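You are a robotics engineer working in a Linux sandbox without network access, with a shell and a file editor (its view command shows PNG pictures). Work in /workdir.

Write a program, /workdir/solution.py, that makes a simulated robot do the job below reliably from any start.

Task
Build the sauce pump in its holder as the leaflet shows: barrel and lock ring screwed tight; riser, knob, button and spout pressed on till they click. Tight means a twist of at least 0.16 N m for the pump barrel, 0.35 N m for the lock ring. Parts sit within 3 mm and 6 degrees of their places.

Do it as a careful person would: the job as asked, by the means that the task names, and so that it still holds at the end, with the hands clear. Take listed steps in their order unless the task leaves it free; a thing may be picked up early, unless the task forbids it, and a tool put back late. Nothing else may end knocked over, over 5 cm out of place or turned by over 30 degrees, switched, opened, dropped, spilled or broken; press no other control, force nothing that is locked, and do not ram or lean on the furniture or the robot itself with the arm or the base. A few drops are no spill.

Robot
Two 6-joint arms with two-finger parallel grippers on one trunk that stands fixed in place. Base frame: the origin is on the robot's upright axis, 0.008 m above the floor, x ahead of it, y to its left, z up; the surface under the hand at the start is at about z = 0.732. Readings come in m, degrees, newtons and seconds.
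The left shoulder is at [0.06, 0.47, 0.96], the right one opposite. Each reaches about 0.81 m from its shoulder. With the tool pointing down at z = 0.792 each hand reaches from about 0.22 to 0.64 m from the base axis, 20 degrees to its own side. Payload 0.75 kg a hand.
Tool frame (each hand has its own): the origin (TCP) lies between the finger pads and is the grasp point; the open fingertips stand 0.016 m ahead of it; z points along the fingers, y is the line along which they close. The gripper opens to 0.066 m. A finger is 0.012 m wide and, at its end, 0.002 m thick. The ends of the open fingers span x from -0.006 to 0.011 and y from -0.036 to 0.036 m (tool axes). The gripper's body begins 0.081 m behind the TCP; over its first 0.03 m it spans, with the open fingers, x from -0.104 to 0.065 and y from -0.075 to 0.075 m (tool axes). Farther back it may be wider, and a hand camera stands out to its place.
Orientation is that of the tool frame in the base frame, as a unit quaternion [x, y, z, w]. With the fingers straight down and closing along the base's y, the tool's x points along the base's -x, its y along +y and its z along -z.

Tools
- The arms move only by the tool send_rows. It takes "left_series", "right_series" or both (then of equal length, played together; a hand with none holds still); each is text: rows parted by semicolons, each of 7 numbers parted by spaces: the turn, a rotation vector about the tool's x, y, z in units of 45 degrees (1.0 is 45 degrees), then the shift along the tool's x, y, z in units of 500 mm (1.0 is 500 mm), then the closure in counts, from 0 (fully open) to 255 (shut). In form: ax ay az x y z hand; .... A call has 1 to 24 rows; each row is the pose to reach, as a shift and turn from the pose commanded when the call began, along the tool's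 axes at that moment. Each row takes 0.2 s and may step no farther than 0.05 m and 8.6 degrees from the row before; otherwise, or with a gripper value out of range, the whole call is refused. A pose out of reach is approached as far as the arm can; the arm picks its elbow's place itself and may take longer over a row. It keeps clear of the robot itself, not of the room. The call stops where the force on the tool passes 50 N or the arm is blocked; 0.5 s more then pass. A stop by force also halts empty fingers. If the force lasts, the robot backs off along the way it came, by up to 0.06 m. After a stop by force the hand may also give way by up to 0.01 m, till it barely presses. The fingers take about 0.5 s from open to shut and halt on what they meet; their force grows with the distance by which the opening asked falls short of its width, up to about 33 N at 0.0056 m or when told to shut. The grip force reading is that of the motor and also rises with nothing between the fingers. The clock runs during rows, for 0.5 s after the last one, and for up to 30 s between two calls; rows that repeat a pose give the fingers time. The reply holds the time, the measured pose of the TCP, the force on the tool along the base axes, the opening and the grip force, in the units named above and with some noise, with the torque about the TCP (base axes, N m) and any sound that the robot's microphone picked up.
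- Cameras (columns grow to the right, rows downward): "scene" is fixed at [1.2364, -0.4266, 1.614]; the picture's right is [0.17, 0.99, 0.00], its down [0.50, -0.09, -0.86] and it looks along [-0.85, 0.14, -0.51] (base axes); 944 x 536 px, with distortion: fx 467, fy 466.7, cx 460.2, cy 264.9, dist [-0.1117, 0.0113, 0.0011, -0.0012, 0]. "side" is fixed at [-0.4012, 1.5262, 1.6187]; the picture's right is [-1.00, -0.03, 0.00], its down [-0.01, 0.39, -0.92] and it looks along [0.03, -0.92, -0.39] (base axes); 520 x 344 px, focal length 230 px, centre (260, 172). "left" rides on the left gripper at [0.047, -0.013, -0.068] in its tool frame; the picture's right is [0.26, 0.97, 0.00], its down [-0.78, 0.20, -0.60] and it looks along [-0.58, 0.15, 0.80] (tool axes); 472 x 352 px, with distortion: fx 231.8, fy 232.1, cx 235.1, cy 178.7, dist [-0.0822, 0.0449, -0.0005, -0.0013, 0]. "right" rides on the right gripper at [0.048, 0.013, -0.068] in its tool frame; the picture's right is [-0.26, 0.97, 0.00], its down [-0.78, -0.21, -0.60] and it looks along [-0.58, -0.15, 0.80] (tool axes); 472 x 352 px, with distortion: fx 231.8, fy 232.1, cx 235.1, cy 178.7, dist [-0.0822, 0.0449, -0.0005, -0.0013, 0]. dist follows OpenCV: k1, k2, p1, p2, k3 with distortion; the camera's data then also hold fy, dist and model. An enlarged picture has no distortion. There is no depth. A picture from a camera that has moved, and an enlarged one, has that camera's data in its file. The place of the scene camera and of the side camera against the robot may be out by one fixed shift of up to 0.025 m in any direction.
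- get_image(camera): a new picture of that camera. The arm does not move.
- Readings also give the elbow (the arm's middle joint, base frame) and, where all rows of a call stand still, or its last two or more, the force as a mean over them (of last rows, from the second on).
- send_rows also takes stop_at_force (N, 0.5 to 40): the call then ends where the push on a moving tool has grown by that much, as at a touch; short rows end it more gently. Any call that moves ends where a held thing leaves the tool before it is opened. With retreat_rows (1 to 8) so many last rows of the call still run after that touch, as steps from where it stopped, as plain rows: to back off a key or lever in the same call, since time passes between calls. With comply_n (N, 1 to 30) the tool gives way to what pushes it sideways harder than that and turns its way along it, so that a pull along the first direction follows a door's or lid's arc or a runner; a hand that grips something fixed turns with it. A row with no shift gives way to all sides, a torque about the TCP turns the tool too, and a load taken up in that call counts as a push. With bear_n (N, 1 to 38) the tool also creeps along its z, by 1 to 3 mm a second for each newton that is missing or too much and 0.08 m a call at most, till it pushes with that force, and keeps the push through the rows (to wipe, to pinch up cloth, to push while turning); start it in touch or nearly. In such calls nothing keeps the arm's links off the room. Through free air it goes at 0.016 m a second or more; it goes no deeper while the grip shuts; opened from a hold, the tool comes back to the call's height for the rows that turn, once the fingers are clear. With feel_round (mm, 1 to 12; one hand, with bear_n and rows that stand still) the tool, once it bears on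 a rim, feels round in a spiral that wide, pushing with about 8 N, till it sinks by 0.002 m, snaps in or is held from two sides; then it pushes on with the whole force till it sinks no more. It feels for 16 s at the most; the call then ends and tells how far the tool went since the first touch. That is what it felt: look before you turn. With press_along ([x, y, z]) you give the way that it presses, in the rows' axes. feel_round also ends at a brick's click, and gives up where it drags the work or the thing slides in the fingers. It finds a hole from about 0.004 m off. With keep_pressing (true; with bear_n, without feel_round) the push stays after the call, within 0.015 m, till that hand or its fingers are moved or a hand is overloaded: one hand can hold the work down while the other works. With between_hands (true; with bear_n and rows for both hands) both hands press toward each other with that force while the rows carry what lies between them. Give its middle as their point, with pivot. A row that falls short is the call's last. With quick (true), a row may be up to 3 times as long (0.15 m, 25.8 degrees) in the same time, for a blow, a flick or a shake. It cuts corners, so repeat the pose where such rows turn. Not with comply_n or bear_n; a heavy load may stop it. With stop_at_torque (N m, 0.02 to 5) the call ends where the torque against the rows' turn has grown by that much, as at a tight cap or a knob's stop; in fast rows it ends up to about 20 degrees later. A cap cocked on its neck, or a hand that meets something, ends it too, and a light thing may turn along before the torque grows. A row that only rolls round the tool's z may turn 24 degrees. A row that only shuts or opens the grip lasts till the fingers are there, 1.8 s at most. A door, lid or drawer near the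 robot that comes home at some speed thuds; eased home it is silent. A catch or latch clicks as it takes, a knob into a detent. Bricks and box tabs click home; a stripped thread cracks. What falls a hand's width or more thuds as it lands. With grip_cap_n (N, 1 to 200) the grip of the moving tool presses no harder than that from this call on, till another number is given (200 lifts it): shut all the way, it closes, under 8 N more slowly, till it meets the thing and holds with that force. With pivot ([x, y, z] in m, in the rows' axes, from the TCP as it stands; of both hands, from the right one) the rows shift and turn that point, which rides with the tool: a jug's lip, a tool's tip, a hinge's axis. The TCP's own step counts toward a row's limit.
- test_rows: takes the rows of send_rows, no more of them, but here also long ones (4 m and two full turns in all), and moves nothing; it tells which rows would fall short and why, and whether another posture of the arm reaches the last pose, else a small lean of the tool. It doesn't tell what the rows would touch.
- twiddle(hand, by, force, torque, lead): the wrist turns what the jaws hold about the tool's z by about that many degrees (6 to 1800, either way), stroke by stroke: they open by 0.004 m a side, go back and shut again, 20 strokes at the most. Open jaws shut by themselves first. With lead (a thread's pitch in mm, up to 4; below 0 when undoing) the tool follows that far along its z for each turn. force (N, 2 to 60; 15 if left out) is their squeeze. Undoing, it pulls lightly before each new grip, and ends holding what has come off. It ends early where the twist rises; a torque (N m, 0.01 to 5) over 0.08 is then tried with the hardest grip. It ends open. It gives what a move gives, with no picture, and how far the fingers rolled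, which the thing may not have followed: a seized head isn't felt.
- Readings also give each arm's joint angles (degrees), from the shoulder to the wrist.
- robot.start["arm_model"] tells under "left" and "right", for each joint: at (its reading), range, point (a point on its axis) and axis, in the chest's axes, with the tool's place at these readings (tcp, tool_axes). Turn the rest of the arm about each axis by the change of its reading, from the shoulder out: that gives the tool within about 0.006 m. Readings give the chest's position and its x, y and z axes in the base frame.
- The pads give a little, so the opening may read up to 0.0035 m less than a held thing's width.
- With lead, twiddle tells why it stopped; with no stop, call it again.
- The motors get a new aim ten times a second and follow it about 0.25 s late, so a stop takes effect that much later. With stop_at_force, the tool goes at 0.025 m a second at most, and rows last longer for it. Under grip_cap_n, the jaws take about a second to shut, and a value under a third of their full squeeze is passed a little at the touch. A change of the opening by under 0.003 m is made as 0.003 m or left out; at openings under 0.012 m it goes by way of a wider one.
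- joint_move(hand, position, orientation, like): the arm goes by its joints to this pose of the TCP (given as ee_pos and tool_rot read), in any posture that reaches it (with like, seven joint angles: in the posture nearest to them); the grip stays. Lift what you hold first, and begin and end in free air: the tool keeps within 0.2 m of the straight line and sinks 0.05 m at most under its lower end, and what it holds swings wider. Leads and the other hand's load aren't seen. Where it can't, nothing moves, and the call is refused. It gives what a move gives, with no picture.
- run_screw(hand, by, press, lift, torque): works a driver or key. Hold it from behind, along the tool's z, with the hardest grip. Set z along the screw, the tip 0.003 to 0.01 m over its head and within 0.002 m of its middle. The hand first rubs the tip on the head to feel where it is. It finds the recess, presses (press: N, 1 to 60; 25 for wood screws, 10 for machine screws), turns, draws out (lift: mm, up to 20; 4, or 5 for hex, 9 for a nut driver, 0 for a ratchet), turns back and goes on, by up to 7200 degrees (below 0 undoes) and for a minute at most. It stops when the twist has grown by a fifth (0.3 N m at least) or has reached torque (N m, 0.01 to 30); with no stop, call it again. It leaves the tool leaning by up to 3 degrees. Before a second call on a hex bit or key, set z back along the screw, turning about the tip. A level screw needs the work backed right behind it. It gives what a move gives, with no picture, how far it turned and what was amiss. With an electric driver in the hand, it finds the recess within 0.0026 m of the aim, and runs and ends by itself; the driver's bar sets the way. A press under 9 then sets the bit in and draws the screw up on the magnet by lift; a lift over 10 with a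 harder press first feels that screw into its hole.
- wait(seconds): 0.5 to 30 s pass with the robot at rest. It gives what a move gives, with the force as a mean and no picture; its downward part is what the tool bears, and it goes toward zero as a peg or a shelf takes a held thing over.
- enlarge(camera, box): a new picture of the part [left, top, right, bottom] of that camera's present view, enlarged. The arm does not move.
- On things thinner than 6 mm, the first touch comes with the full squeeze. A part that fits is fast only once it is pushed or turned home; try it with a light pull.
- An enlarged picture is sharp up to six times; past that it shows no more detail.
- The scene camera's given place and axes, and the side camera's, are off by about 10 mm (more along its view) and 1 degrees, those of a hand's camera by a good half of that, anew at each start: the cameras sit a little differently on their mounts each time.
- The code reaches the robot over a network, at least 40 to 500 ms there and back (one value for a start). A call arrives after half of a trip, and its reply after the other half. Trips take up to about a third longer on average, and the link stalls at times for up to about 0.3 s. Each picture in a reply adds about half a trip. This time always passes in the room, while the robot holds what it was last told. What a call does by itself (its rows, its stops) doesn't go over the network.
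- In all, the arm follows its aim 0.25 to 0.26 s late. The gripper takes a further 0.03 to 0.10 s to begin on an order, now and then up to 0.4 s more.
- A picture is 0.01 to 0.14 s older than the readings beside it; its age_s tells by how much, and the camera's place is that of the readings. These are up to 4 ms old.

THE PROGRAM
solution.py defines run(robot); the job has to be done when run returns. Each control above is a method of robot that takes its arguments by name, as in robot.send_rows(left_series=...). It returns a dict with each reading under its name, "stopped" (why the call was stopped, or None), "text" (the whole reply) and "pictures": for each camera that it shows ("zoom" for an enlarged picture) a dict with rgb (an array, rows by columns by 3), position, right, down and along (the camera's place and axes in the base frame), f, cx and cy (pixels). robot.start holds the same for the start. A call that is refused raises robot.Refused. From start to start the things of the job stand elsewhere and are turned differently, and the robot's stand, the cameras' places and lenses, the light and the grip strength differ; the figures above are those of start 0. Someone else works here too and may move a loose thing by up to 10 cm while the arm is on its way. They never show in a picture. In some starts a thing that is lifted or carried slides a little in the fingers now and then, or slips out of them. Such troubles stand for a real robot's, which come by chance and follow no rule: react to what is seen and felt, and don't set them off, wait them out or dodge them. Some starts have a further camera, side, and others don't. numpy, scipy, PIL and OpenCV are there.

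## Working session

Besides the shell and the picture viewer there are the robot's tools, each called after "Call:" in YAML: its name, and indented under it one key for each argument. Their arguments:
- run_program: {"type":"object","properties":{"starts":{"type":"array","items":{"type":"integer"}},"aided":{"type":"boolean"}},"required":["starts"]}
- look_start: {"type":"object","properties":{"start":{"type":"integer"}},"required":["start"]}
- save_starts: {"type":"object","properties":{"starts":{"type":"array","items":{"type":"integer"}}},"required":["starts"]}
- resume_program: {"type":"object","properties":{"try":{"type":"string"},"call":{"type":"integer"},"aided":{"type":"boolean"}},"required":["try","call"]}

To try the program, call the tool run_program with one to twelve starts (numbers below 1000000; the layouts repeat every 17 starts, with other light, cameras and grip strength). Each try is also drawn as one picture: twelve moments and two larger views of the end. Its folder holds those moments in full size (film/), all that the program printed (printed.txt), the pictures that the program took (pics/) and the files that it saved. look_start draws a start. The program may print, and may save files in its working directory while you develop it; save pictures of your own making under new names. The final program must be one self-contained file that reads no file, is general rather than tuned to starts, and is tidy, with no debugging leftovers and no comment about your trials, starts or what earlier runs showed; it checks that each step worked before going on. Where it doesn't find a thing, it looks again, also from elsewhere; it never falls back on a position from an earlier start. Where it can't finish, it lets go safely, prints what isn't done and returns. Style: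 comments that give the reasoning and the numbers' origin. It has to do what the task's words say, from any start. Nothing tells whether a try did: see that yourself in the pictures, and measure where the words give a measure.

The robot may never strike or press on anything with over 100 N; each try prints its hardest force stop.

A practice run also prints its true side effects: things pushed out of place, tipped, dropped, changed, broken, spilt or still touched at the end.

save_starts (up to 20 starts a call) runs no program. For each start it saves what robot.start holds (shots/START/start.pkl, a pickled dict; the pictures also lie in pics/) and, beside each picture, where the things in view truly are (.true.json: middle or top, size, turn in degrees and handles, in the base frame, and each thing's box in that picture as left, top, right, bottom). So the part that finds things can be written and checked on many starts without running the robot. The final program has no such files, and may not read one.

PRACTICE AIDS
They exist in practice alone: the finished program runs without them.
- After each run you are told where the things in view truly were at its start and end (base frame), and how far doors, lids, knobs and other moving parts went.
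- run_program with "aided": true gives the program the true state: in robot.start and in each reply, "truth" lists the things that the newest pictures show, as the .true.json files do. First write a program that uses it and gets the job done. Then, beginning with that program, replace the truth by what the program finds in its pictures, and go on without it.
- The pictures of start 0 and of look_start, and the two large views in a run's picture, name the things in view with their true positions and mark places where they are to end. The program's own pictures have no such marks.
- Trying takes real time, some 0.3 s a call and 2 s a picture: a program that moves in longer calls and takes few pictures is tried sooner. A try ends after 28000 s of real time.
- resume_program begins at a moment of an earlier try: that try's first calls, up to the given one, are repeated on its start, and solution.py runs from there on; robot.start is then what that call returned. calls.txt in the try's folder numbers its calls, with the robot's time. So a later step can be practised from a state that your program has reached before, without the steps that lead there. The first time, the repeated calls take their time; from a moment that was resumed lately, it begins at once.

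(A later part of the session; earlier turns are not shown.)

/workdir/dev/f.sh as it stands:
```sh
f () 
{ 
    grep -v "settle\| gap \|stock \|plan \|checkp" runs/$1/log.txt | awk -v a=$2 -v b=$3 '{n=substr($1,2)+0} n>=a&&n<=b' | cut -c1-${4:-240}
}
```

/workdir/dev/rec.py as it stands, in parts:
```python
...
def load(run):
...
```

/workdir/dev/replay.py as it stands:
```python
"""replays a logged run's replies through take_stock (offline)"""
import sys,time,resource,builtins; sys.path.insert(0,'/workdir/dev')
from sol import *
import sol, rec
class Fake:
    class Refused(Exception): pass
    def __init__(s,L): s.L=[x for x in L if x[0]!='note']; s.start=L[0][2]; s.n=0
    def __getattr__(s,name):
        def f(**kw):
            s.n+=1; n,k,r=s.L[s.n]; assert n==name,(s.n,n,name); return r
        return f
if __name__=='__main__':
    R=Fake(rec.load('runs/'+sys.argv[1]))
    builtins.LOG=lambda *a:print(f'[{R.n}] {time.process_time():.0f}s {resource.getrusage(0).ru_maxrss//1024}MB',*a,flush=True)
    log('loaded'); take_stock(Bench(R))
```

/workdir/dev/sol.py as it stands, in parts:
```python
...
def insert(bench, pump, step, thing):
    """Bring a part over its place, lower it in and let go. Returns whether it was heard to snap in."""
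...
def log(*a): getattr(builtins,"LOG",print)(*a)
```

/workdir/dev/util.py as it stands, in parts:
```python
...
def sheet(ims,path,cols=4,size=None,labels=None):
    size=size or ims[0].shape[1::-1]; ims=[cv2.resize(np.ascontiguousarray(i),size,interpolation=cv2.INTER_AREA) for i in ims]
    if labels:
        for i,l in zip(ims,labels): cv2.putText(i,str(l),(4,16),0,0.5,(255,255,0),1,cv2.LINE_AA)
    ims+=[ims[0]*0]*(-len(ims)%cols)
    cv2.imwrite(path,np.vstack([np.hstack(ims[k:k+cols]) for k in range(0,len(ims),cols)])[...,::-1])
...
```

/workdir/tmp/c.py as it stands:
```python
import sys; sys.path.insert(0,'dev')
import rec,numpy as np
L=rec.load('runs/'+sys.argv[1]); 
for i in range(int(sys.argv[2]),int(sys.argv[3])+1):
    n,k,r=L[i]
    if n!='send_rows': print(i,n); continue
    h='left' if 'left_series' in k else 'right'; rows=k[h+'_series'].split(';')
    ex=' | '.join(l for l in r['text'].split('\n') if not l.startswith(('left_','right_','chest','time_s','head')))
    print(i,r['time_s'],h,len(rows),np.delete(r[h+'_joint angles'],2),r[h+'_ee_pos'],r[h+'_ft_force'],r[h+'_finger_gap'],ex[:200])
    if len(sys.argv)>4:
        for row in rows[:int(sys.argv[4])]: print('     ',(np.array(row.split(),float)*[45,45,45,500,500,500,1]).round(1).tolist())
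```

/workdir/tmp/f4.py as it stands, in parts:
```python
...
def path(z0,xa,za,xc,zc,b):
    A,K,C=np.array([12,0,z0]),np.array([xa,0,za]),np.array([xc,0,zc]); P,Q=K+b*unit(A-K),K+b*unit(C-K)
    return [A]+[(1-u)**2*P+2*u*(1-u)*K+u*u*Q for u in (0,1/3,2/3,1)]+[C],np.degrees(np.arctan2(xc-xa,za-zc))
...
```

```bash
cd /workdir && export OMP_NUM_THREADS=1; timeout 300 python3 dev/replay.py 044_start39 2>/dev/null | cut -c1-200; cat src/d_calibrate.py src/c_view.py | cut -c1-170
```

```text
[0] 1s 110MB loaded
[69] 7s 199MB calibrated 0.741 7298
[73] 20s 388MB examined pump lid [ 0.372 -0.109  0.749] 0.55 0.0 0.55
[73] 20s 388MB stock pump lid [ 0.372 -0.109  0.749]
[73] 22s 458MB stock leaflet [0.773 0.164 0.877]
[73] 22s 458MB stock piston [0.624 0.166 0.794]
[73] 24s 458MB stock dish [ 0.457 -0.579  0.748]
[73] 26s 458MB stock dish [ 0.457 -0.71   0.747]
[73] 28s 458MB stock valve block [0.588 0.27  0.758]


# ---------------------------------------------------------------- calibration
# The readings are off mainly by a fixed error in each joint and in each camera's mount. The veins of the table
# top, seen from many postures, must fall on one plane: that gives these errors and the table's height.

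# Joint postures (degrees, alike for both arms) that keep the hand 0.2 m above the table, show each spot within
# reach three times or more from above, and differ enough to tell the errors apart.
SURVEY = np.radians([
    (55, 12, 88, -17, 43, -159), (61, 29, 60, -29, 98, -89), (34, 49, 36, -20, 81, -140), (35, 45, 35, -12, 74, -159),
    (36, 46, 36, -32, 85, -164), (5, 21, 79, -15, 55, -159), (-6, 22, 69, -17, 67, -121), (10, 3, 96, -31, 96, -98),
    (-1, -22, 124, -33, 73, -114), (15, -31, 129, 2, 79, 1), (20, 22, 78, 10, 95, -10), (-28, -6, 114, 38, 63, 79),
    (1, 10, 94, -9, 41, 163), (-8, 20, 67, 6, 72, 135), (27, 19, 82, 33, 62, 81), (59, -4, 112, -10, 34, 163)])
PARKED = np.radians([-10, -35, 120, 0, 90, 0])


def vein_features(view, table):
    """SIFT features of the table top as seen from straight above: their places, descriptors and rays."""
    cell, half = 0.0012, 0.30
    foot = view.eye + 0.12 * unit(view.place[:3, 2] * [1, 1, 0])
    x, y = np.meshgrid(np.arange(max(foot[0] - half, 0.2), min(foot[0] + half, 0.8), cell),
                       np.arange(foot[1] - half, foot[1] + half, cell), indexing="ij")
    grid = np.stack([x, y, np.full_like(x, table)], -1)
    pixels = view.project(grid).astype(np.float32)
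    steep = (view.eye[2] - table) > 0.55 * np.linalg.norm(grid - view.eye, axis=-1)
    usable = cv2.remap(view.clear(), pixels, None, cv2.INTER_NEAREST) * steep
    grey = cv2.remap(view.rgb.sum(-1, dtype=np.float32), pixels, None, cv2.INTER_CUBIC,
                     borderMode=cv2.BORDER_REPLICATE)
    grey = np.log(grey.clip(30))
    grey = np.clip(128 + 400 * (grey - cv2.blur(grey, (41, 41))), 0, 255).astype(np.uint8)
    sift = cv2.SIFT_create(contrastThreshold=0.03)
    keys = sift.detect(grey, cv2.erode(usable.astype(np.uint8), np.ones((7, 7))))
    keys, descriptors = sift.compute(grey, sorted(keys, key=lambda key: -key.response)[:700])
    if len(keys) < 20:
        return None
    # SIFT finds features on a doubled picture and reports them a quarter pixel too far.
    cells = np.array([key.pt[::-1] for key in keys]) - 0.25
    places = np.c_[grid[0, 0, :2] + cells * cell, np.full(len(keys), table)]
    return places, descriptors, view.rays(view.project(places))


def vein_matches(views, table):
    """For each feature seen twice: the numbers of the two views and the two rays."""
    features, matches = [vein_features(view, table) for view in views], []
    for i, a in enumerate(features):
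        for j, b in enumerate(features[:i]):
            if a is None or b is None:
                continue
            # Errors of 6 degrees move a point by up to 4 cm in each view.
            cost = np.where(cdist(a[0], b[0]) < 0.08, 2 - 2 * unit(a[1]) @ unit(b[1]).T, 4)
            best, second = np.partition(cost, 1, axis=1)[:, :2].T
            rows = np.nonzero((best < 0.55 * second) & (second < 4))[0]
            if len(rows) < 10:
                continue
            columns = cost[rows].argmin(1)
            _, inliers = cv2.findHomography(a[0][rows, :2], b[0][columns, :2], cv2.RANSAC, 0.0015)
            if inliers is not None and inliers.sum() >= 10:
                keep = inliers.ravel() > 0
                matches += [(i, j, p, q) for p, q in zip(a[2][rows[keep]], b[2][columns[keep]])]
    return [np.array(column) for column in zip(*matches)]


def calibrate(arms, views, table):
    """Fit joint offsets and camera mounts. Returns the table's height and the spots where its veins were seen."""
    first, second, rays_a, rays_b = vein_matches(views, table)
    # Spread of each unknown: joints 2 degrees, mount 6 mm and 0.6 degrees, table 15 mm.
    spread = np.r_[np.tile([0.035] * 6 + [0.006] * 3 + [0.01] * 3, len(arms)), 0.015]
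    # All matches of a view share its encoder steps, so busy views must not outweigh the others.
    load = np.bincount(np.r_[first, second], minlength=len(views))
    weight = 1 / (0.0005 * np.sqrt(1 + (load[first] + load[second]) / 60))

    def sightings(x):
        for arm, own in zip(arms, x[:-1].reshape(-1, 12)):
            arm.offset = own[:6]
            arm.mount = pose(rot(own[9:]) @ arm.given_mount[:3, :3], arm.given_mount[:3, 3] + own[6:9])
        for view in views:
            view.locate()
        places, height, spots = np.array([view.place for view in views]), table + x[-1], []
        for index, rays in ((first, rays_a), (second, rays_b)):
            eyes, ways = places[index, :3, 3], np.einsum("nij,nj->ni", places[index, :3, :3], rays)
            spots.append(eyes[:, :2] + ways[:, :2] * ((height - eyes[:, 2]) / ways[:, 2])[:, None])
        return spots[0], (spots[0] - spots[1]) * 0.3 / (places[:, 2, 3].mean() - height)

    x = np.zeros(len(spread))
    for tolerance in (0.03, 0.01, 0.004, 0.002, 0.001, 0.001, 0.001, 0.001):
        miss = sightings(x)[1]
        slopes = np.stack([sightings(x + 1e-5 * step)[1] - miss for step in np.eye(len(x))], -1) / 1e-5
        trust = (weight / np.sqrt(1 + (np.linalg.norm(miss, axis=1) / tolerance) ** 2))[:, None]
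        a = np.vstack([(slopes * trust[..., None]).reshape(-1, len(x)), np.diag(1 / spread)])
        x = x - np.linalg.lstsq(a, np.r_[(miss * trust).ravel(), x / spread], rcond=None)[0]
    spots, miss = sightings(x)
    agreeing = np.linalg.norm(miss, axis=1) < 1.2 * MM
    if agreeing.mean() < 0.5:
        raise Trouble("the pictures of the table do not agree")
    return table + x[-1], spots[agreeing]


# ---------------------------------------------------------------- pictures

def given_place(picture):
    """The camera's pose as the robot reckons it (x right, y down, z along)."""
    u, _, v = np.linalg.svd(np.column_stack([picture["right"], picture["down"], picture["along"]]))
    return pose(u @ v, picture["position"])


class View:
    """A picture of a hand camera, with its true place."""

    def __init__(self, picture, arm, motors=None):
        self.arm, self.gap, self.rgb = arm, arm.gap, picture["rgb"]
        self.focal = np.array([picture["f"], picture.get("fy", picture["f"])])
        self.centre = np.array([picture["cx"], picture["cy"]])
        self.dist = np.array(picture.get("dist", np.zeros(5)), float)
        self.motors = arm.solve(given_place(picture) @ inverse(arm.given_mount))[0] if motors is None else motors
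        self.locate()

    def locate(self):
        self.tool = self.arm.forward(self.motors + self.arm.offset)
        self.place = self.tool @ self.arm.mount
        self.eye = self.place[:3, 3]
        self.hiders = fingers_at(self.tool, self.gap)

    def clear(self):
        """A mask of the pixels that are well clear of the hand's own fingers."""
        height, width = self.rgb.shape[:2]
        pixels = np.stack(np.meshgrid(np.arange(2, width, 4), np.arange(2, height, 4)), -1)
        points = self.eye + 0.2 * unit(self.rays(pixels)) @ self.place[:3, :3].T
        hidden = np.any([shape.hides(apply(inverse(place), points), apply(inverse(place), self.eye))
                         for shape, place in self.hiders], axis=0)
        mask = cv2.erode((~hidden).reshape(pixels.shape[:2]).astype(np.uint8), np.ones((5, 5)))
        return cv2.resize(mask, (width, height), interpolation=cv2.INTER_NEAREST)

    @cached_property
    def edges(self):
        return edge_field(self.rgb)

    def project(self, points):
        """Pixels of points; those behind the camera or far off its axis come out beyond the picture."""
        local = (points - self.eye) @ self.place[:3, :3]
        depth = np.maximum(local[..., 2], 1e-3)
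        x, y = local[..., 0] / depth, local[..., 1] / depth
        if self.dist.any():
            k1, k2, p1, p2, k3 = self.dist
            r2 = np.minimum(x * x + y * y, 2.2)
            scale = 1 + r2 * (k1 + r2 * (k2 + r2 * k3))
            x, y = (x * scale + 2 * p1 * x * y + p2 * (r2 + 2 * x * x),
                    y * scale + 2 * p2 * x * y + p1 * (r2 + 2 * y * y))
        return np.stack([x, y], -1) * self.focal + self.centre

    def rays(self, pixels):
        """Directions in the camera's own axes."""
        matrix = np.array([[self.focal[0], 0, self.centre[0]], [0, self.focal[1], self.centre[1]], [0, 0, 1]])
        flat = cv2.undistortPointsIter(np.asarray(pixels, float).reshape(-1, 1, 2), matrix, self.dist,
                                       None, None, (cv2.TERM_CRITERIA_COUNT, 12, 0)).reshape(-1, 2)
        return np.c_[flat, np.ones(len(flat))]

    def contains(self, pixels, margin=2):
        size = np.array(self.rgb.shape[1::-1])
        return np.all((pixels >= margin) & (pixels <= size - 1 - margin), axis=-1)
```

```bash
cd /workdir && . dev/f.sh; f 044_start40 172 196 260; python3 tmp/c.py 044_start40 186 196; cat tmp/pc.py | head -20; python3 tmp/pc.py 044_start40 179 182 192 194
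```

```text
[172]  after 0.7 [ 0.87  0.34 -0.49] [0. 0. 0.] [([0.485, -0.017, 0.764], 127.0, 10, [0.755, 0.774])]
[172] STEP 2 valve ball
[172] hold right lean 0 [ 0.56 -0.45  0.76] pick [  2.  45.  80.   0.  55. -43.]
[175]  hover 0.7 [ 0.08 -0.39 -0.03] [0. 0. 0.]
[179]  in hand 0.77 [ 0.26  0.21 -0.3 ] [-0.  0. -0.] 0.0143
[179] hold right lean 0 [ 0.49 -0.09  0.8 ] goal [  42.   58.   46.    0.   76. -144.]
[181]  in hand 0.67 [-0.41 -0.18  0.57] [-0. -0. -0.] 0.0143
[181]  peek 1.0 0.02
[183]  mouth 0.49 [ 0.42 -0.54  0.05]
[188]  path (-1.8 -0.3 -5.8 F1)
[188]  release [([0.49, -0.085, 0.782], -21.0, 0, [0.774, 0.79])]
[192]  after 0.11 [ 3.81 -0.07 -1.9 ] [0. 0. 0.] [([0.49, -0.084, 0.802], -14.0, 39, [0.789, 0.815])]
[194]  after 0.23 [-0.85  3.03 -1.42] [0. 0. 0.] []
[196]  after 0.16 [-3.08  1.39  1.49] [0. 0. 0.] [([0.501, -0.12, 0.829], 168.0, 1, [0.821, 0.837])]
[196] TROUBLE it does not show at its place [([0.501, -0.12, 0.829], 168.0, 1, [0.821, 0.837])] 
186 487.6 right 13 [  42.1   57.5   46.7    0.    76.  -144. ] [0.4867, -0.0848, 0.7971] [-6.8, -6.0, 0.7] 0.0143 right joints allow a turn about the tool's z of: [320.0, -30.0]
187 491.1 right 13 [ 4.21e+01  5.79e+01  4.55e+01 -1.00e-01  7.67e+01 -1.44e+02] [0.4884, -0.0835, 0.7998] [-3.1, -2.6, 1.4] 0.0143 right joints allow a turn about the tool's z of: [320.0, -30.0]
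188 493.2 right 6 [  42.1   57.9   47.3    0.    74.7 -144. ] [0.4865, -0.0838, 0.7905] [1.7, 2.0, 0.6] 0.0141 right joints allow a turn about the tool's z of: [320.0, -30.0]
189 494.4 right 2 [  42.1   57.9   47.3    0.    74.7 -144. ] [0.4866, -0.0838, 0.7906] [-3.9, -4.2, -1.2] 0.0143 right joints allow a turn about the tool's z of: [320.0, -30.0]
190 495.7 right 1 [ 4.22e+01  5.78e+01  4.73e+01 -1.00e-01  7.45e+01 -1.44e+02] [0.4873, -0.0829, 0.7919] [1.2, 1.0, 1.7] 0.0174 right joints allow a turn about the tool's z of: [320.0, -30.0]
191 497.8 right 6 [  42.3   55.1   45.2   -0.3   79.5 -143.9] [0.4865, -0.083, 0.8295] [-0.2, -0.9, -5.9] 0.0176 right joints allow a turn about the tool's z of: [320.0, -30.0]
192 enlarge
193 500.7 right 7 [  56.8   41.7   72.7  -33.    61.3 -121.2] [0.4379, -0.067, 0.8476] [6.0, 8.3, -3.5] 0.0176 right joints allow a turn about the tool's z of: [290.0, -50.0]
194 enlarge
195 507.4 right 24 [ 27.6  42.5  69.9  32.4  62.6 -29.3] [0.5056, -0.1302, 0.8538] [-5.9, -2.7, -0.1] 0.0176 right joints allow a turn about the tool's z of: [200.0, -140.0]
196 enlarge
"""tmp/pc.py run call call ... -> tmp/a.png"""
import sys; sys.path.insert(0,'dev')
import rec; from util import *
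ims=[];lab=[]
for a in sys.argv[1:]:
    if '_' in a: L=rec.load('runs/'+a); continue
    ims.append(gam(list(L[int(a)][2]['pictures'].values())[0]['rgb'],.75)); lab.append(a)
sheet(ims,'tmp/a.png',min(3,len(ims)),(472,352),lab)Traceback (most recent call last):
  File "/workdir/tmp/pc.py", line 7, in <module>
    ims.append(gam(list(L[int(a)][2]['pictures'].values())[0]['rgb'],.75)); lab.append(a)
                   ~~~~~~~~~~~~~~~~~~~~~~~~~~~~~~~~~~~~~~~^^^
IndexError: list index out of range
```

```bash
cd /workdir && cat > dev/lite.py <<'EOF'
"""logs without pictures, cached"""
import pickle,os
def lite(run):
    p=f'/workdir/runs/{run}/'; 
    if os.path.exists(p+'lite.pkl'): return pickle.load(open(p+'lite.pkl','rb'))
    out=[]
    with open(p+'log.pkl','rb') as f:
        while True:
            try: n,kw,r=pickle.load(f)
            except Exception: break
            r.pop('pictures',None); out.append((n,kw,r))
    pickle.dump(out,open(p+'lite.pkl','wb')); return out
def pics(run,calls):
    import cv2; out={}
    with open(f'/workdir/runs/{run}/log.pkl','rb') as f:
        for i in range(max(calls)+1):
            n,kw,r=pickle.load(f)
            if i in calls and r.get('pictures'): p=list(r['pictures'].values())[0]; p['rgb']=cv2.imdecode(p['rgb'],cv2.IMREAD_COLOR); out[i]=p
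    return out
EOF
sed -i "s/^L=rec.load('runs\/'+sys.argv\[1\]); /from lite import *; L=lite(sys.argv[1])/; s/ if not l.startswith(('left_','right_','chest','time_s','head')))/ if not l.startswith(('left_','right_','chest','time_s','head','stops so')) and 'joints allow' not in l)/" tmp/c.py
cat > tmp/pc.py <<'EOF'
"""tmp/pc.py run call call ... -> tmp/a.png (the next picture at or after each call)"""
import sys; sys.path.insert(0,'dev')
from lite import *; from util import *
ims=[];lab=[];jobs={}
for a in sys.argv[1:]:
    if '_' in a: run=a; L=lite(a); continue
    jobs.setdefault(run,[]).append(next(i for i in range(int(a),len(L)) if L[i][0] in('enlarge','get_image')))
for run,c in jobs.items():
    P=pics(run,c)
    for i in c: ims.append(gam(P[i]['rgb'],.75)); lab.append(f'{run[9:]}:{i}')
sheet(ims,'tmp/a.png',min(3,len(ims)),(472,352),lab)
EOF
cat > tmp/g.py <<'EOF'
import sys; sys.path.insert(0,'dev')
from lite import *; import glob,numpy as np
for p in sorted(glob.glob('runs/044*')):
    L=lite(p[5:]); last={}; o=[]; cl=[]
    for n,k,r in L:
        if n!='send_rows': continue
        h='left' if 'left_series' in k else 'right'; c=int(k[h+'_series'].split()[-1]); w=66*(1-c/255); g=r[h+'_finger_gap']*1e3
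        if h in last and last[h][0]==255 and c<255 and c>0: o.append(f'{h[0]}{last[h][1]:.0f}>{w:.0f}:{g-w:.1f}')
        if h in last and last[h][0]<c<255: cl.append(f'{h[0]}{g-w:.1f}')
        last[h]=c,g
    print(p[-2:],' '.join(o[:7]),'| closing',' '.join(cl[:4]))
EOF
python3 tmp/g.py
```

```text
39  | closing 
40 r14>21:0.1 r14>21:-3.6 r0>12:0.2 r0>12:0.2 r0>12:0.2 | closing r-0.1
41 r0>12:0.1 r14>21:0.2 r22>34:-0.2 r14>21:-0.4 | closing r-0.1 r0.1 l-0.3
42  | closing 
43 l23>48:-0.2 r14>21:0.4 r14>21:0.4 | closing l0.3 r-0.1
44 l23>36:-0.2 r14>21:0.4 r14>21:0.4 l23>48:-0.1 r16>38:0.4 r32>40:0.2 r8>21:-0.4 | closing l0.3 r0.1 l-0.2 r0.2
45 r14>21:0.4 r14>21:-0.4 r22>44:-0.2 l32>46:0.1 r32>40:-0.2 r8>21:0.1 l21>34:-0.4 | closing r0.1 r0.3 l0.0 r0.1
46 r14>21:0.3 r23>35:0.0 r22>34:-0.1 r14>21:-3.8 r23>36:0.2 l23>44:0.2 l33>40:-0.5 | closing r0.1 r-0.3 r0.2 l-0.0
47 l23>48:-0.6 r14>21:0.2 r14>21:0.2 r16>38:0.4 l32>40:-0.1 l8>21:0.1 l20>34:0.5 | closing l0.3 r0.1 l0.4 r0.1
48 r26>39:-0.3 r14>28:0.2 l14>21:0.1 r14>21:0.1 r16>30:0.3 r23>44:-0.1 l33>40:0.4 | closing r0.1 r-0.5 l-0.1 l-0.1
53 l14>21:0.5 r14>21:0.5 r23>44:-0.4 l32>40:-0.3 l7>21:-0.3 l21>34:-0.4 l2>15:0.2 | closing l0.1 r0.1 l-0.1 l0.1
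55 l17>42:0.3 r14>21:0.5 r14>21:0.5 l17>38:0.2 l32>40:0.2 l8>21:-0.2 l21>34:-0.2 | closing l0.2 r0.1 l0.2 l0.1
```

```bash
cd /workdir && . dev/f.sh; f 044_start40 197 233 200 | head; python3 tmp/c.py 044_start40 197 233 | grep -v "enlarge\|get_image" | cut -c1-150; python3 tmp/pc.py 044_start40 200 214 218 224 229 233
```

```text
[202] examined valve ball [ 0.49 -0.08  0.77] 0.16 6.0 0.0
[206] examined valve ball [ 0.49 -0.08  0.79] 0.14 -1.0 0.14
[220] examined valve ball [ 0.44 -0.18  0.75] 0.32 0.9 0.32
[224] examined valve ball [ 0.55 -0.21  0.74] 0.3 6.5 0.0
[229] examined valve ball [ 0.62 -0.19  0.74] 0.21 7.9 0.0
[233] examined valve ball [ 0.57 -0.2   0.74] 0.15 3.8 0.11
[233] found [ 0.44 -0.18  0.75] [([0.569, -0.241, 0.807], -105.0, 53, [0.794, 0.82]), ([0.626, -0.213, 0.825], 17.0, 44, [0.811, 0.838])]
[233] hold right lean 0 [ 0.44 -0.17  0.76] pick [ 38.  42.  85.   0.  52. -67.]
197 509.2 right 2 [ 27.6  42.5  69.9  32.2  62.6 -29.2] [0.5056, -0.1308, 0.8534] [-0.8, -0.1, -1.9] 0.0176 
198 511.1 right 5 [ 25.4  39.1  69.1  30.9  67.4 -28.5] [0.5108, -0.1509, 0.8873] [1.3, 0.6, -5.0] 0.0176 
199 516.9 right 24 [  42.3   31.2   86.7   -0.7   41.7 -150.2] [0.461, -0.1068, 0.8583] [8.4, 5.1, -3.7] 0.0176 
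201 520.3 right 8 [  56.6   41.1   72.9  -33.5   61.  -150.7] [0.4406, -0.0684, 0.8521] [-4.4, -8.3, -0.4] 0.0176 
203 523.8 right 9 [  42.3   29.6   85.6   -0.7   44.5 -150. ] [0.4611, -0.1073, 0.8766] [6.7, 6.9, -2.5] 0.0176 
205 530.0 right 23 [ 56.4  41.   68.4 -31.9  65.   26.3] [0.4459, -0.0622, 0.8741] [-3.5, -6.3, -1.9] 0.0176 
207 535.9 right 20 [ 42.9  49.9  38.4  -0.7  71.7 120.7] [0.5276, -0.0387, 0.9288] [-6.4, -4.9, -2.9] 0.0176 
209 538.9 right 8 [ 32.3  29.3  75.   -0.3  55.6 149.8] [0.5324, -0.1729, 0.9305] [9.9, 6.2, -0.9] 0.0176 
211 541.9 right 7 [ 41.8   8.5 106.1  -1.4  44.5 152. ] [0.3953, -0.1745, 0.936] [6.0, 5.1, -1.4] 0.0176 
213 544.8 right 7 [ 51.3  26.3  79.5  -0.6  53.7 150.2] [0.402, -0.046, 0.9336] [-5.8, -6.4, -3.3] 0.0176 
215 547.3 right 4 [ 41.9  26.3  79.6  -0.6  53.8 150.2] [0.4664, -0.1079, 0.9334] [5.9, 6.2, -1.4] 0.0176 
217 551.5 right 6 [ 40.7  25.5 102.2  -2.7  32.3 154.4] [0.4335, -0.1551, 0.8337] [6.7, 5.9, -3.7] 0.0176 
219 555.0 right 10 [ 24.   44.6  72.9  34.2  57.9 148.5] [0.5225, -0.1599, 0.82] [0.0, -1.1, 0.7] 0.0176 
221 559.2 right 10 [ 28.2  28.7  96.1   0.6  34.9 118.3] [0.5105, -0.2274, 0.8355] [8.6, 4.2, -4.0] 0.0176 
223 564.3 right 15 [ 44.   38.5  82.2 -35.5  56.1  64.1] [0.4996, -0.1795, 0.8313] [-5.0, -5.1, -0.5] 0.0176 
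225 570.5 right 20 [ 28.5  52.2  52.2  -1.2  55.3 151.8] [0.6179, -0.1708, 0.8347] [-10.5, -5.4, -0.4] 0.0178 
227 577.3 right 24 [ 13.3  53.   53.9  29.7  66.2 -46.5] [0.6167, -0.2454, 0.8299] [2.1, 0.7, 1.2] 0.0178 
228 578.7 right 3 [ 12.7  53.1  54.2  31.1  66.7 -55. ] [0.6155, -0.2476, 0.8298] [-3.4, -1.0, -0.5] 0.0178 
230 585.5 right 22 [  42.5   43.1   74.7  -34.5   58.4 -118.7] [0.524, -0.1755, 0.8258] [-2.7, -2.3, 0.0] 0.0178 
232 590.7 right 16 [  13.5   42.7   73.9   33.5   59.  -121.7] [0.5667, -0.2514, 0.8324] [1.9, 0.5, 1.3] 0.0178 
```

View /workdir/tmp/a.png

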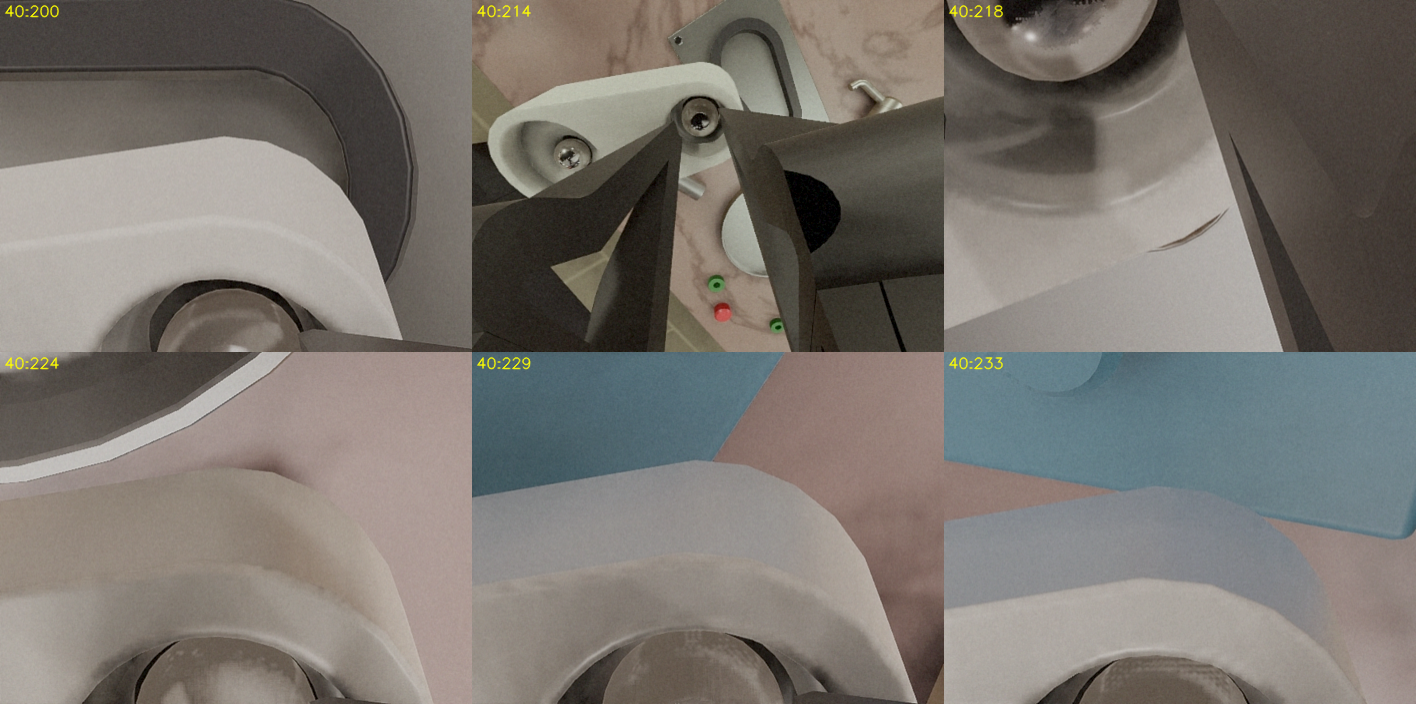

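```bash
cd /workdir && . dev/f.sh; for s in 41 46 48; do echo == $s; grep "ball\|ASIDE" runs/044_start$s/log.txt | grep -v "plan\|STEP\|Lost\|Trouble" | cut -c1-150 | sed 's/valve ball//;s/examined/ex/' | head -24 | tr '\n' ';'; echo; done; cat src/h_fit.py | cut -c1-170
```

```text
== 41
[118] ex  [ 0.37 -0.04  0.74] 0.0 1.3 0.0;[122] ex  [ 0.44 -0.27  0.74] 0.0 1.1 0.0;[126] ex  [ 0.2  -0.45  0.74] 0.09 2.5 0.09;[132] ex  [ 0.82 -0.15  0.74] 0.0 1.9 0.0;[136] ex  [ 0.2  -0.42  0.74] 0.07 5.4 0.02;[140] ex  [ 0.17 -0.35  0.75] 0.1 -5.3 0.1;[144] ex  [ 0.17 -0.3   0.74] 0.06 -1.8 0.06;[144] stock  None;[150] ex  [ 0.37 -0.04  0.74] 0.0 1.3 0.0;[154] ex  [ 0.44 -0.27  0.74] 0.65 2.1 0.65;[154] stock  [ 0.44 -0.27  0.74];[224] ex  [ 0.37 -0.25  0.74] 0.72 3.6 0.59;[224] TROUBLE the hands find no way to bring the  there [([0.369, -0.04, 0.742], -123.0, 0, [0.734, 0.75]), ([0.423, -0.254, 0.742], 179.0, ;[240] ex  [ 0.42 -0.25  0.74] 0.56 0.8 0.56;[336] ex  [ 0.51 -0.13  0.74] 0.25 3.9 0.18;[340] ex  [0.39 0.02 0.75] 0.43 2.8 0.19;[346] ex  [ 0.19 -0.55  0.74] 0.1 -1.4 0.1;[352] ex  [ 0.37 -0.04  0.74] 0.0 -1.5 0.0;[357] ex  [ 0.37 -0.25  0.74] 0.0 3.0 0.0;[362] ex  [ 0.2  -0.42  0.74] 0.13 -0.2 0.13;[367] ex  [ 0.36 -0.25  0.75] 0.0 1.6 0.0;[373] ex  [0.53 0.04 0.75] 0.0 4.4 0.0;[378] ex  [ 0.51 -0.3   0.74] 0.39 3.6 0.31;[397] ex  [ 0.37 -0.25  0.74] 0.58 3.4 0.51;
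== 46
[106] ex  [ 0.72 -0.36  0.75] 0.52 0.7 0.52;[106] stock  [ 0.72 -0.36  0.75];[110] ex  [ 0.58 -0.39  0.74] 0.34 4.8 0.15;[115] ex  [ 0.45 -0.46  0.75] 0.31 3.4 0.08;[119] ex  [ 0.27 -0.23  0.75] 0.4 3.2 0.37;[119] stock  [ 0.27 -0.23  0.75];[199] ex  [ 0.27 -0.23  0.75] 0.3 3.2 0.1;[203] ex  [ 0.4  -0.25  0.75] 0.27 3.4 0.24;[207] ex  [ 0.23 -0.21  0.75] 0.13 -0.8 0.13;[211] ex  [ 0.21 -0.22  0.75] 0.15 0.8 0.15;[216] ex  [ 0.28 -0.23  0.76] 0.3 0.7 0.3;[220] ex  [ 0.41 -0.25  0.75] 0.0 0.1 0.0;[224] ex  [ 0.25 -0.23  0.75] 0.11 3.2 0.1;[228] ex  [ 0.19 -0.22  0.75] 0.0 -0.4 0.0;[305] ex  [ 0.58 -0.39  0.74] 0.37 5.4 0.1;[309] ex  [ 0.27 -0.23  0.75] 0.36 3.0 0.36;[313] ex  [0.47 0.02 0.75] 0.29 3.4 0.07;[335] ex  [ 0.27 -0.24  0.75] 0.38 2.4 0.38;[339] ex  [ 0.43 -0.08  0.77] 0.12 -17.8 0.12;[358] ex  [ 0.41 -0.25  0.75] 0.29 2.7 0.29;[362] ex  [ 0.25 -0.08  0.74] 0.16 10.0 0.0;[366] ex  [ 0.24 -0.2   0.74] 0.15 9.2 0.0;[370] ex  [ 0.25 -0.08  0.74] 0.16 9.4 0.0;[374] ex  [ 0.41 -0.25  0.75] 0.27 2.5 0.27;
== 48
[111] ex  [ 0.58 -0.34  0.75] 0.6 -0.1 0.6;[111] stock  [ 0.58 -0.34  0.75];[117] ex  [0.73 0.23 0.75] 0.21 -2.8 0.21;[121] ex  [0.71 0.3  0.75] 0.17 0.6 0.17;[127] ex  [ 0.82 -0.07  0.75] 0.08 1.9 0.08;[134] ex  [0.83 0.05 0.75] 0.12 2.2 0.12;[139] ex  [0.77 0.23 0.76] 0.11 -6.6 0.11;[144] ex  [0.81 0.15 0.75] 0.32 -4.8 0.32;[144] stock  [0.81 0.15 0.75];[144] ASIDE spout;[244] TROUBLE the hands find no way to bring the  there [([0.48, 0.134, 0.767], -151.0, 4, [0.758, 0.776]), ([0.54, -0.053, 0.758], 4.0, 0, ;[261] ex  [0.74 0.27 0.74] 0.11 3.7 0.09;[266] ex  [0.72 0.26 0.75] 0.24 -6.4 0.24;[271] ex  [0.76 0.06 0.74] 0.18 5.0 0.07;[275] ex  [0.76 0.07 0.74] 0.24 7.5 0.0;[280] ex  [0.73 0.28 0.74] 0.31 4.5 0.17;[285] ex  [0.73 0.26 0.74] 0.16 8.9 0.0;[289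] ex  [0.76 0.04 0.75] 0.09 1.9 0.09;[293] ex  [0.76 0.09 0.75] 0.18 -0.3 0.18;[365] ex  [0.51 0.14 0.75] 0.0 5.5 0.0;[371] ex  [ 0.6  -0.25  0.74] 0.46 4.0 0.31;[375] ex  [ 0.54 -0.05  0.76] 0.6 -1.0 0.6;


# ---------------------------------------------------------------- fitting shapes to pictures

def edge_field(rgb, blur=0.7):
    """Per pixel the colour gradient as a vector of doubled angle, so that both senses of an edge count alike."""
    # The root evens out the contrast on black and on white parts.
    shades = cv2.GaussianBlur(np.sqrt(rgb.astype(np.float32) + 4), (0, 0), blur)
    gx, gy = (cv2.Sobel(shades, cv2.CV_32F, dx, 1 - dx, scale=1 / 8) for dx in (1, 0))
    field = np.dstack([(gx * gx - gy * gy).sum(-1), (2 * gx * gy).sum(-1)])
    return field / np.sqrt(np.hypot(field[..., :1], field[..., 1:]) + 1e-9)


def busy_outlines(field, pixel):
    """The edge field of the patches in which edges crowd. It outlines a spring, whose own edges are mostly glints."""
    def disc(width):
        return cv2.getStructuringElement(cv2.MORPH_ELLIPSE, (int(width / pixel) | 1,) * 2)

    strength = np.hypot(field[..., 0], field[..., 1])
    busy = cv2.morphologyEx(cv2.GaussianBlur(strength / (strength + 0.5), (0, 0), 1), cv2.MORPH_CLOSE, disc(1.2 * MM))
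    return edge_field(np.dstack([256 * cv2.morphologyEx(busy, cv2.MORPH_OPEN, disc(4 * MM)) ** 2] * 3), 1.5)


def sample(image, pixels):
    """Values of an image at an array of rows by columns by 2 pixels."""
    return cv2.remap(image, pixels.astype(np.float32), None, cv2.INTER_LINEAR)


class Sighting:
    """The lines of a shape that one view should show, and how their pixels move when the shape moves."""

    def __init__(self, view, shape, place, moves, hiders):
        self.view = view
        eye = apply(inverse(place), view.eye)
        self.pixel = length(eye - shape.middle) / view.focal[0]
        points, tangents = shape.lines(eye, max(shape.radius / 25, 2.5 * self.pixel))
        keep = np.nonzero(view.contains(view.project(apply(place, points)), 4))[0]
        for other, its_place in [(shape, place), *view.hiders, *hiders]:
            back = inverse(its_place)
            keep = keep[~other.hides(apply(back @ place, points[keep]), apply(back, view.eye))]
        self.points, self.tangents = points[keep], tangents[keep]
        self.follow(place, moves)

    def follow(self, place, moves):
        view, points = self.view, apply(place, self.points)
        self.pixels = view.project(points)
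        ahead = unit(view.project(points + 0.1 * MM * self.tangents @ place[:3, :3].T) - self.pixels)
        self.across = np.c_[-ahead[:, 1], ahead[:, 0]]
        self.doubled = np.c_[self.across[:, 0] ** 2 - self.across[:, 1] ** 2, 2 * self.across.prod(1)]
        self.slopes = np.stack([view.project(apply(move, points)) - self.pixels for move in moves], -1) * 100

    def support(self, changes, blur):
        """For each change of pose, how well the lines then lie on edges, give or take blur (metres)."""
        field = self.view.edges
        strength = np.hypot(field[..., :1], field[..., 1:])
        field = cv2.GaussianBlur(field / (strength + 0.3), (0, 0), max(blur / self.pixel, 0.5))
        every = slice(None, None, len(self.points) // 150 + 1)
        pixels = self.pixels[every] + np.einsum("pak,ck->cpa", self.slopes[every], changes)
        return (sample(field, pixels) * self.doubled[every]).sum(-1).mean(-1)

    def edges_near(self, reach):
        """Edges met across each line within reach (pixels): their offsets and how sure each is (0 to 1)."""
        offsets = np.arange(-reach - 3, reach + 3.1, 0.75)
        field = sample(self.view.edges, self.pixels[:, None] + offsets[:, None] * self.across[:, None])
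        along = (field * self.doubled[:, None]).sum(-1)
        strength = np.maximum(along - 1.2 * np.sqrt(np.maximum((field ** 2).sum(-1) - along ** 2, 0)), 0)
        before, here, after = strength[:, :-2], strength[:, 1:-1], strength[:, 2:]
        # Sharpening leaves weak echoes beside each strong edge.
        strongest = cv2.dilate(here, np.ones((1, 9)))
        sure = (here > before) * (here >= after) * here ** 2 / (here ** 2 + 0.15 * strongest ** 2 + 0.012)
        shift = 0.375 * (after - before) / np.maximum(2 * here - before - after, 1e-6)
        return offsets[1:-1] + np.clip(shift, -0.4, 0.4), sure


def fit(shape, place, views, spread, frame=None, hiders=(), search=True):
    """The pose near place that best lays the shape's lines on the views' edges, and the share of lines met.

    spread says how far off place may be along (mm) and about (degrees) the axes of frame.
    """
    frame = pose(position=apply(place, shape.middle)) if frame is None else frame
    spread = np.r_[np.array(spread[:3]) * MM, np.radians(spread[3:])]

    def moved(change):
        return frame @ pose(rot(change[3:] * spread[3:]), change[:3] * spread[:3]) @ inverse(frame)

    def look(change):
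        seen = [Sighting(view, shape, moved(change) @ place, moves, hiders) for view in views]
        return [sighting for sighting in seen if len(sighting.points) >= 8]

    moves, change = [moved(0.01 * step) for step in np.eye(6)], np.zeros(6)
    sightings = look(change)
    if not sightings:
        return place, 0.0
    width = max(spread[:3].max(), spread[3:].max() * shape.radius)
    if search:
        # Random poses, drawn ever closer round the best ones so far.
        chance, best = np.random.default_rng(0), np.zeros((1, 6))
        for scale in (1, 0.4, 0.16):
            changes = best[chance.integers(len(best), size=1200)] + scale * chance.normal(size=(1200, 6))
            support = sum(sighting.support(changes, 0.2 * scale * width) for sighting in sightings)
            best = changes[np.argsort(-support * np.exp(-0.01 * (changes ** 2).sum(1)))[:8]]
        change, width = best[0], 0.25 * width
        sightings = look(change) or sightings
    # The cameras' places are known to a millimetre only, so each view but the last may shift by about that much.
    state = np.r_[change, np.zeros(2 * len(sightings))]
    for tolerance in (width, width / 2, width / 4, 0, 0, 0, 0):
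        information, pull, met = np.eye(len(state)), -state, []
        for k, sighting in enumerate(sightings):
            own, play = np.r_[:6, 6 + 2 * k, 7 + 2 * k], (sighting is not sightings[-1]) * 0.7 * MM / sighting.pixel
            sighting.follow(moved(state[:6]) @ place, moves)
            sighting.pixels += play * state[own[6:]]
            # The shapes are measured to about 0.2 mm.
            sigma = max(max(tolerance, 0.25 * MM) / sighting.pixel, 0.9)
            offsets, sure = sighting.edges_near(3 * sigma)
            chances = sure * np.exp(-0.5 * (offsets / sigma) ** 2)
            total = chances.sum(1)
            slopes = np.c_[np.einsum("pak,pa->pk", sighting.slopes, sighting.across), play * sighting.across]
            # Neighbouring points err alike, so a view counts as 40 measurements at the most.
            weight = min(1, 40 / len(total)) / sigma ** 2 / (total + 0.15)
            information[np.ix_(own, own)] += slopes.T @ (slopes * (weight * total)[:, None])
            pull[own] += slopes.T @ (weight * (chances * offsets).sum(1))
            met.append(chances.max(1))
        state = state + 1.2 * np.linalg.solve(information, pull)
    return moved(state[:6]) @ place, float(np.concatenate(met).mean())
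```

```bash
cd /workdir && grep -n "class Wire" -A42 src/e_shapes.py | cut -c1-170; grep -n "def hides" -B3 -A22 src/e_shapes.py | cut -c1-170; python3 tmp/pc.py 044_start41 116 118 122 154 224 378
```

```text
90:class Wire:
91-    """All points within a radius of a path: a bent tube or, if the path is one point, a ball."""
92-
93-    def __init__(self, path, radius):
94-        path, self.radius = np.array(path, float) * MM, radius * MM
95-        run = np.r_[0, np.cumsum(np.linalg.norm(np.diff(path, axis=0), axis=1))]
96-        marks = np.linspace(0, run[-1], int(run[-1] / (0.5 * MM)) + 1)
97-        self.path = np.stack([np.interp(marks, run, column) for column in path.T], -1)
98-        self.tree = cKDTree(self.path)
99-        ways = unit(np.array([way for way in np.ndindex(3, 3, 3) if way != (1, 1, 1)]) - 1.0)
100-        self.points = (self.path[::8, None] + self.radius * ways).reshape(-1, 3)
101-
102-    def depth(self, points):
103-        return self.tree.query(points)[0] - self.radius
104-
105-    def lines(self, eye, step):
106-        if len(self.path) == 1:
107-            sight = unit(self.path - eye)
108-            first = unit(np.cross(sight, [0.6, 0.7, 0.1]))
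109-            angles = np.arange(0, 2 * np.pi, step / self.radius)[:, None]
110-            middles, sides = self.path, np.cos(angles) * first + np.sin(angles) * np.cross(sight, first)
111-        else:
112-            # A thin tube gets more points than its length is worth, as it tells most about the turn of its part.
113-            every = slice(None, None, max(int(step / (1.2 * MM)), 1))
114-            middles, sight = np.tile(self.path[every], (2, 1)), np.tile(unit(self.path[every] - eye), (2, 1))
115-            ahead = np.gradient(self.path, axis=0)[every]
116-            sides = unit(np.cross(sight, np.vstack([ahead, -ahead])))
117-        sine = self.radius / np.linalg.norm(middles - eye, axis=1, keepdims=True)
118-        return middles + self.radius * (sides * np.sqrt(1 - sine ** 2) - sight * sine), np.cross(sight, sides)
119-
120-
121-class Hull:
122-    """A convex solid, of which no lines are used."""
123-
124-    def __init__(self, corners):
125-        self.points = np.array(corners, float) * MM
126-        self.faces = np.unique(ConvexHull(self.points).equations.round(6), axis=0)
127-
128-    def depth(self, points):
129-        return (points @ self.faces[:, :3].T + self.faces[:, 3]).max(-1)
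130-
131-
132-class Shape:
160-        keep = np.abs(self.depth(points)) < 0.25 * MM
161-        return points[keep], tangents[keep]
162-
163:    def hides(self, points, eye):
164-        """Whether the shape stands between these points and the eye, found by stepping along each sight line."""
165-        ways = unit(eye - points)
166-        nearest = ((self.middle - points) * ways).sum(1)
167-        half = self.radius ** 2 - ((points + nearest[:, None] * ways - self.middle) ** 2).sum(1)
168-        half = np.sqrt(np.maximum(half, 0))
169-        gone = np.maximum(nearest - half, 0.8 * MM)
170-        end = np.minimum(nearest + half, np.linalg.norm(eye - points, axis=1))
171-        hidden, going = np.zeros(len(points), bool), np.nonzero(gone < end)[0]
172-        for count in range(40):
173-            if not len(going):
174-                break
175-            depth = self.depth(points[going] + gone[going, None] * ways[going])
176-            hidden[going] = depth < -0.2 * MM
177-            gone[going] += np.maximum(depth, (0.6 + 0.05 * count) * MM)
178-            going = going[~hidden[going] & (gone[going] < end[going])]
179-        return hidden
```

View /workdir/tmp/a.png

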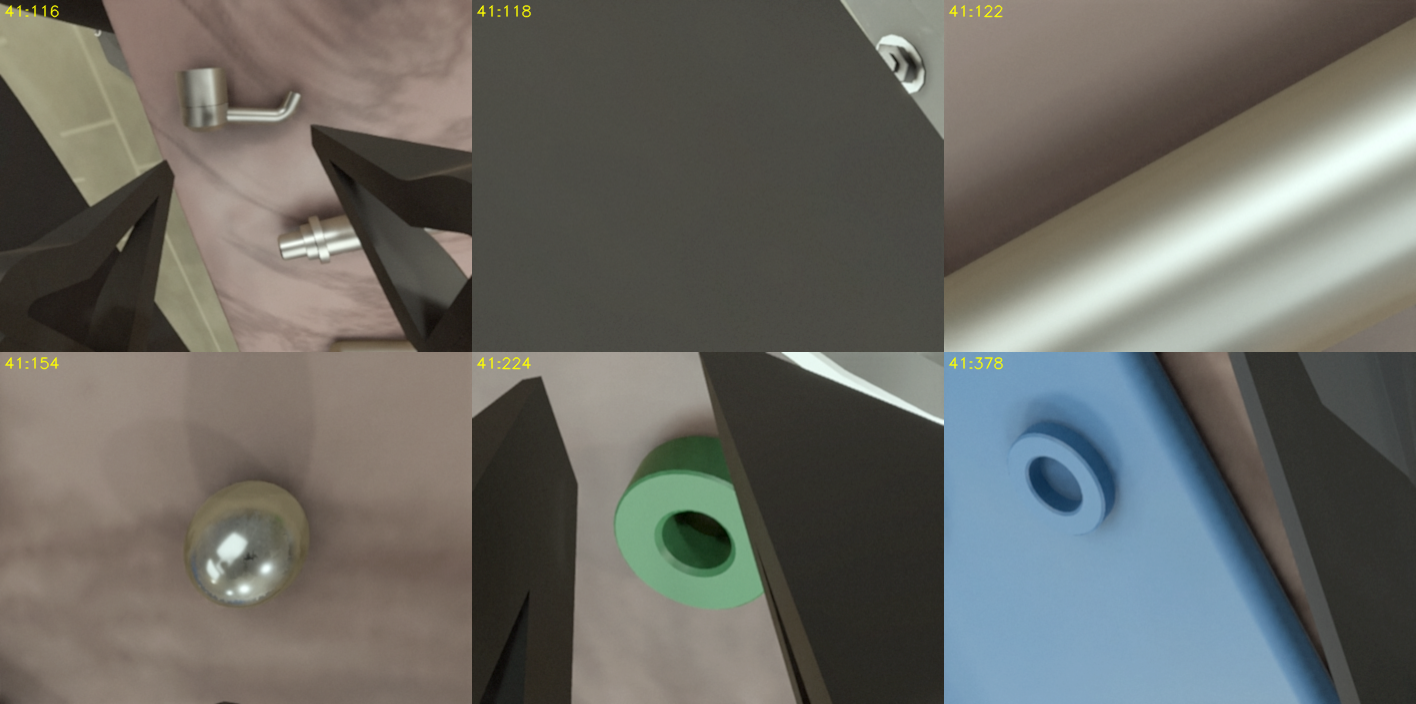

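```bash
cd /workdir && awk '{n=substr($1,2)+0} n>=100&&n<=122' runs/044_start41/log.txt | cut -c1-120; python3 tmp/c.py 044_start41 108 123 | cut -c1-260; python3 tmp/c.py 044_start41 145 150 | cut -c1-200
```

```text
[100] examined spout [ 0.28 -0.29  0.74] 0.33 3.0 0.33
[105] examined spout [ 0.24 -0.28  0.75] 0.26 2.4 0.26
[109] examined spout [ 0.19 -0.49  0.75] 0.07 2.4 0.07
[113] examined spout [ 0.2  -0.48  0.75] 0.08 2.2 0.08
[113] stock spout [ 0.28 -0.29  0.74]
[118] examined valve ball [ 0.37 -0.04  0.74] 0.0 1.3 0.0
[122] examined valve ball [ 0.44 -0.27  0.74] 0.0 1.1 0.0
108 233.1 right 15 [ -9.1 -14.5 156.3  22.6  45.1 123.9] [0.2195, -0.4405, 0.8381] [-3.4, 2.1, -0.7] 0.0659 right hand out of reach, approached as far as the arm can: row 2 (row 2: the arm would meet the robot's body; short by 0.003 m and 2.0 degrees)
109 enlarge
110 235.8 right 14 [ 24.7 -14.3 154.1   6.9  41.8 127. ] [0.2102, -0.3834, 0.8374] [2.6, -4.0, -2.3] 0.0653 right hand out of reach, approached as far as the arm can: row 8 (row 8: the arm would meet the robot's body; short by 0.014 m and 8.0 degrees)
111 enlarge
112 236.7 right 18 [ 24.7 -14.3 154.1   6.9  41.8 127. ] [0.2101, -0.3834, 0.8374] [3.2, -3.5, -2.6] 0.0653 right hand out of reach, approached as far as the arm can: row 1 (row 1: the arm would meet the robot's body; short by 0.024 m and 4.0 degrees)
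113 enlarge
114 238.9 right 24 [ 25.  -14.4 154.1   6.8  41.7 126.9] [0.2101, -0.3827, 0.8375] [2.8, -3.5, -3.8] 0.0653 right hand out of reach, approached as far as the arm can: row 1 (row 1: the arm would meet the robot's body; short by 0.005 m and 4.0 degrees)
115 240.7 right 6 [ 24.9   8.1 141.7  25.   29.2  95.9] [0.2814, -0.3217, 0.7944] [-5.1, -2.2, 2.5] 0.0659 
116 get_image
117 242.2 right 19 [ 21.9 -12.5 155.7   9.9  33.9 116.3] [0.2235, -0.3835, 0.8269] [5.5, 2.1, -3.0] 0.0659 right hand out of reach, approached as far as the arm can: row 3 (row 3: the arm would meet the robot's body; short by 0.028 m and 3.0 degrees)
118 enlarge
119 243.1 right 17 [ 21.9 -12.6 155.8   9.9  33.9 116.3] [0.2234, -0.3837, 0.827] [5.9, 3.1, -4.6] 0.0659 right hand out of reach, approached as far as the arm can: row 1 (row 1: the arm would meet the robot's body; short by 0.029 m and 6.0 degrees)
120 enlarge
121 244.1 right 16 [ 21.9 -12.6 155.8   9.9  33.9 116.3] [0.2234, -0.3837, 0.827] [4.9, 3.4, -3.7] 0.0659 right hand out of reach, approached as far as the arm can: row 1 (row 1: the arm would meet the robot's body; short by 0.03 m and 5.0 degrees)
122 enlarge
123 245.1 right 13 [ 21.9 -12.6 155.8   9.9  33.9 116.3] [0.2234, -0.3837, 0.827] [4.8, 2.5, -4.5] 0.0659 right hand out of reach, approached as far as the arm can: row 1 (row 1: the arm would meet the robot's body; short by 0.019 m and 6.0 degrees)
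145 272.1 right 24 [  6.5  22.5 116.6  76.8  20.7  75.4] [0.5256, -0.3477, 0.8363] [-6.1, 1.0, 1.8] 0.0659 
146 272.9 right 1 [  6.5  22.5 116.5  76.4  20.7  75.7] [0.5258, -0.3477, 0.8361] [-6.1, -0.4, 1.1] 0.0659 
147 enlarge
148 278.7 right 24 [  4.4  21.1 112.3  51.2  29.7  36.9] [0.5175, -0.3572, 0.8483] [-7.1, -0.9, 1.3] 0.0659 
149 283.5 right 21 [ 38.   35.2  77.3 -25.1  55.1  11.4] [0.5342, -0.1874, 0.875] [-6.5, -5.5, 0.2] 0.0659 
150 enlarge
```

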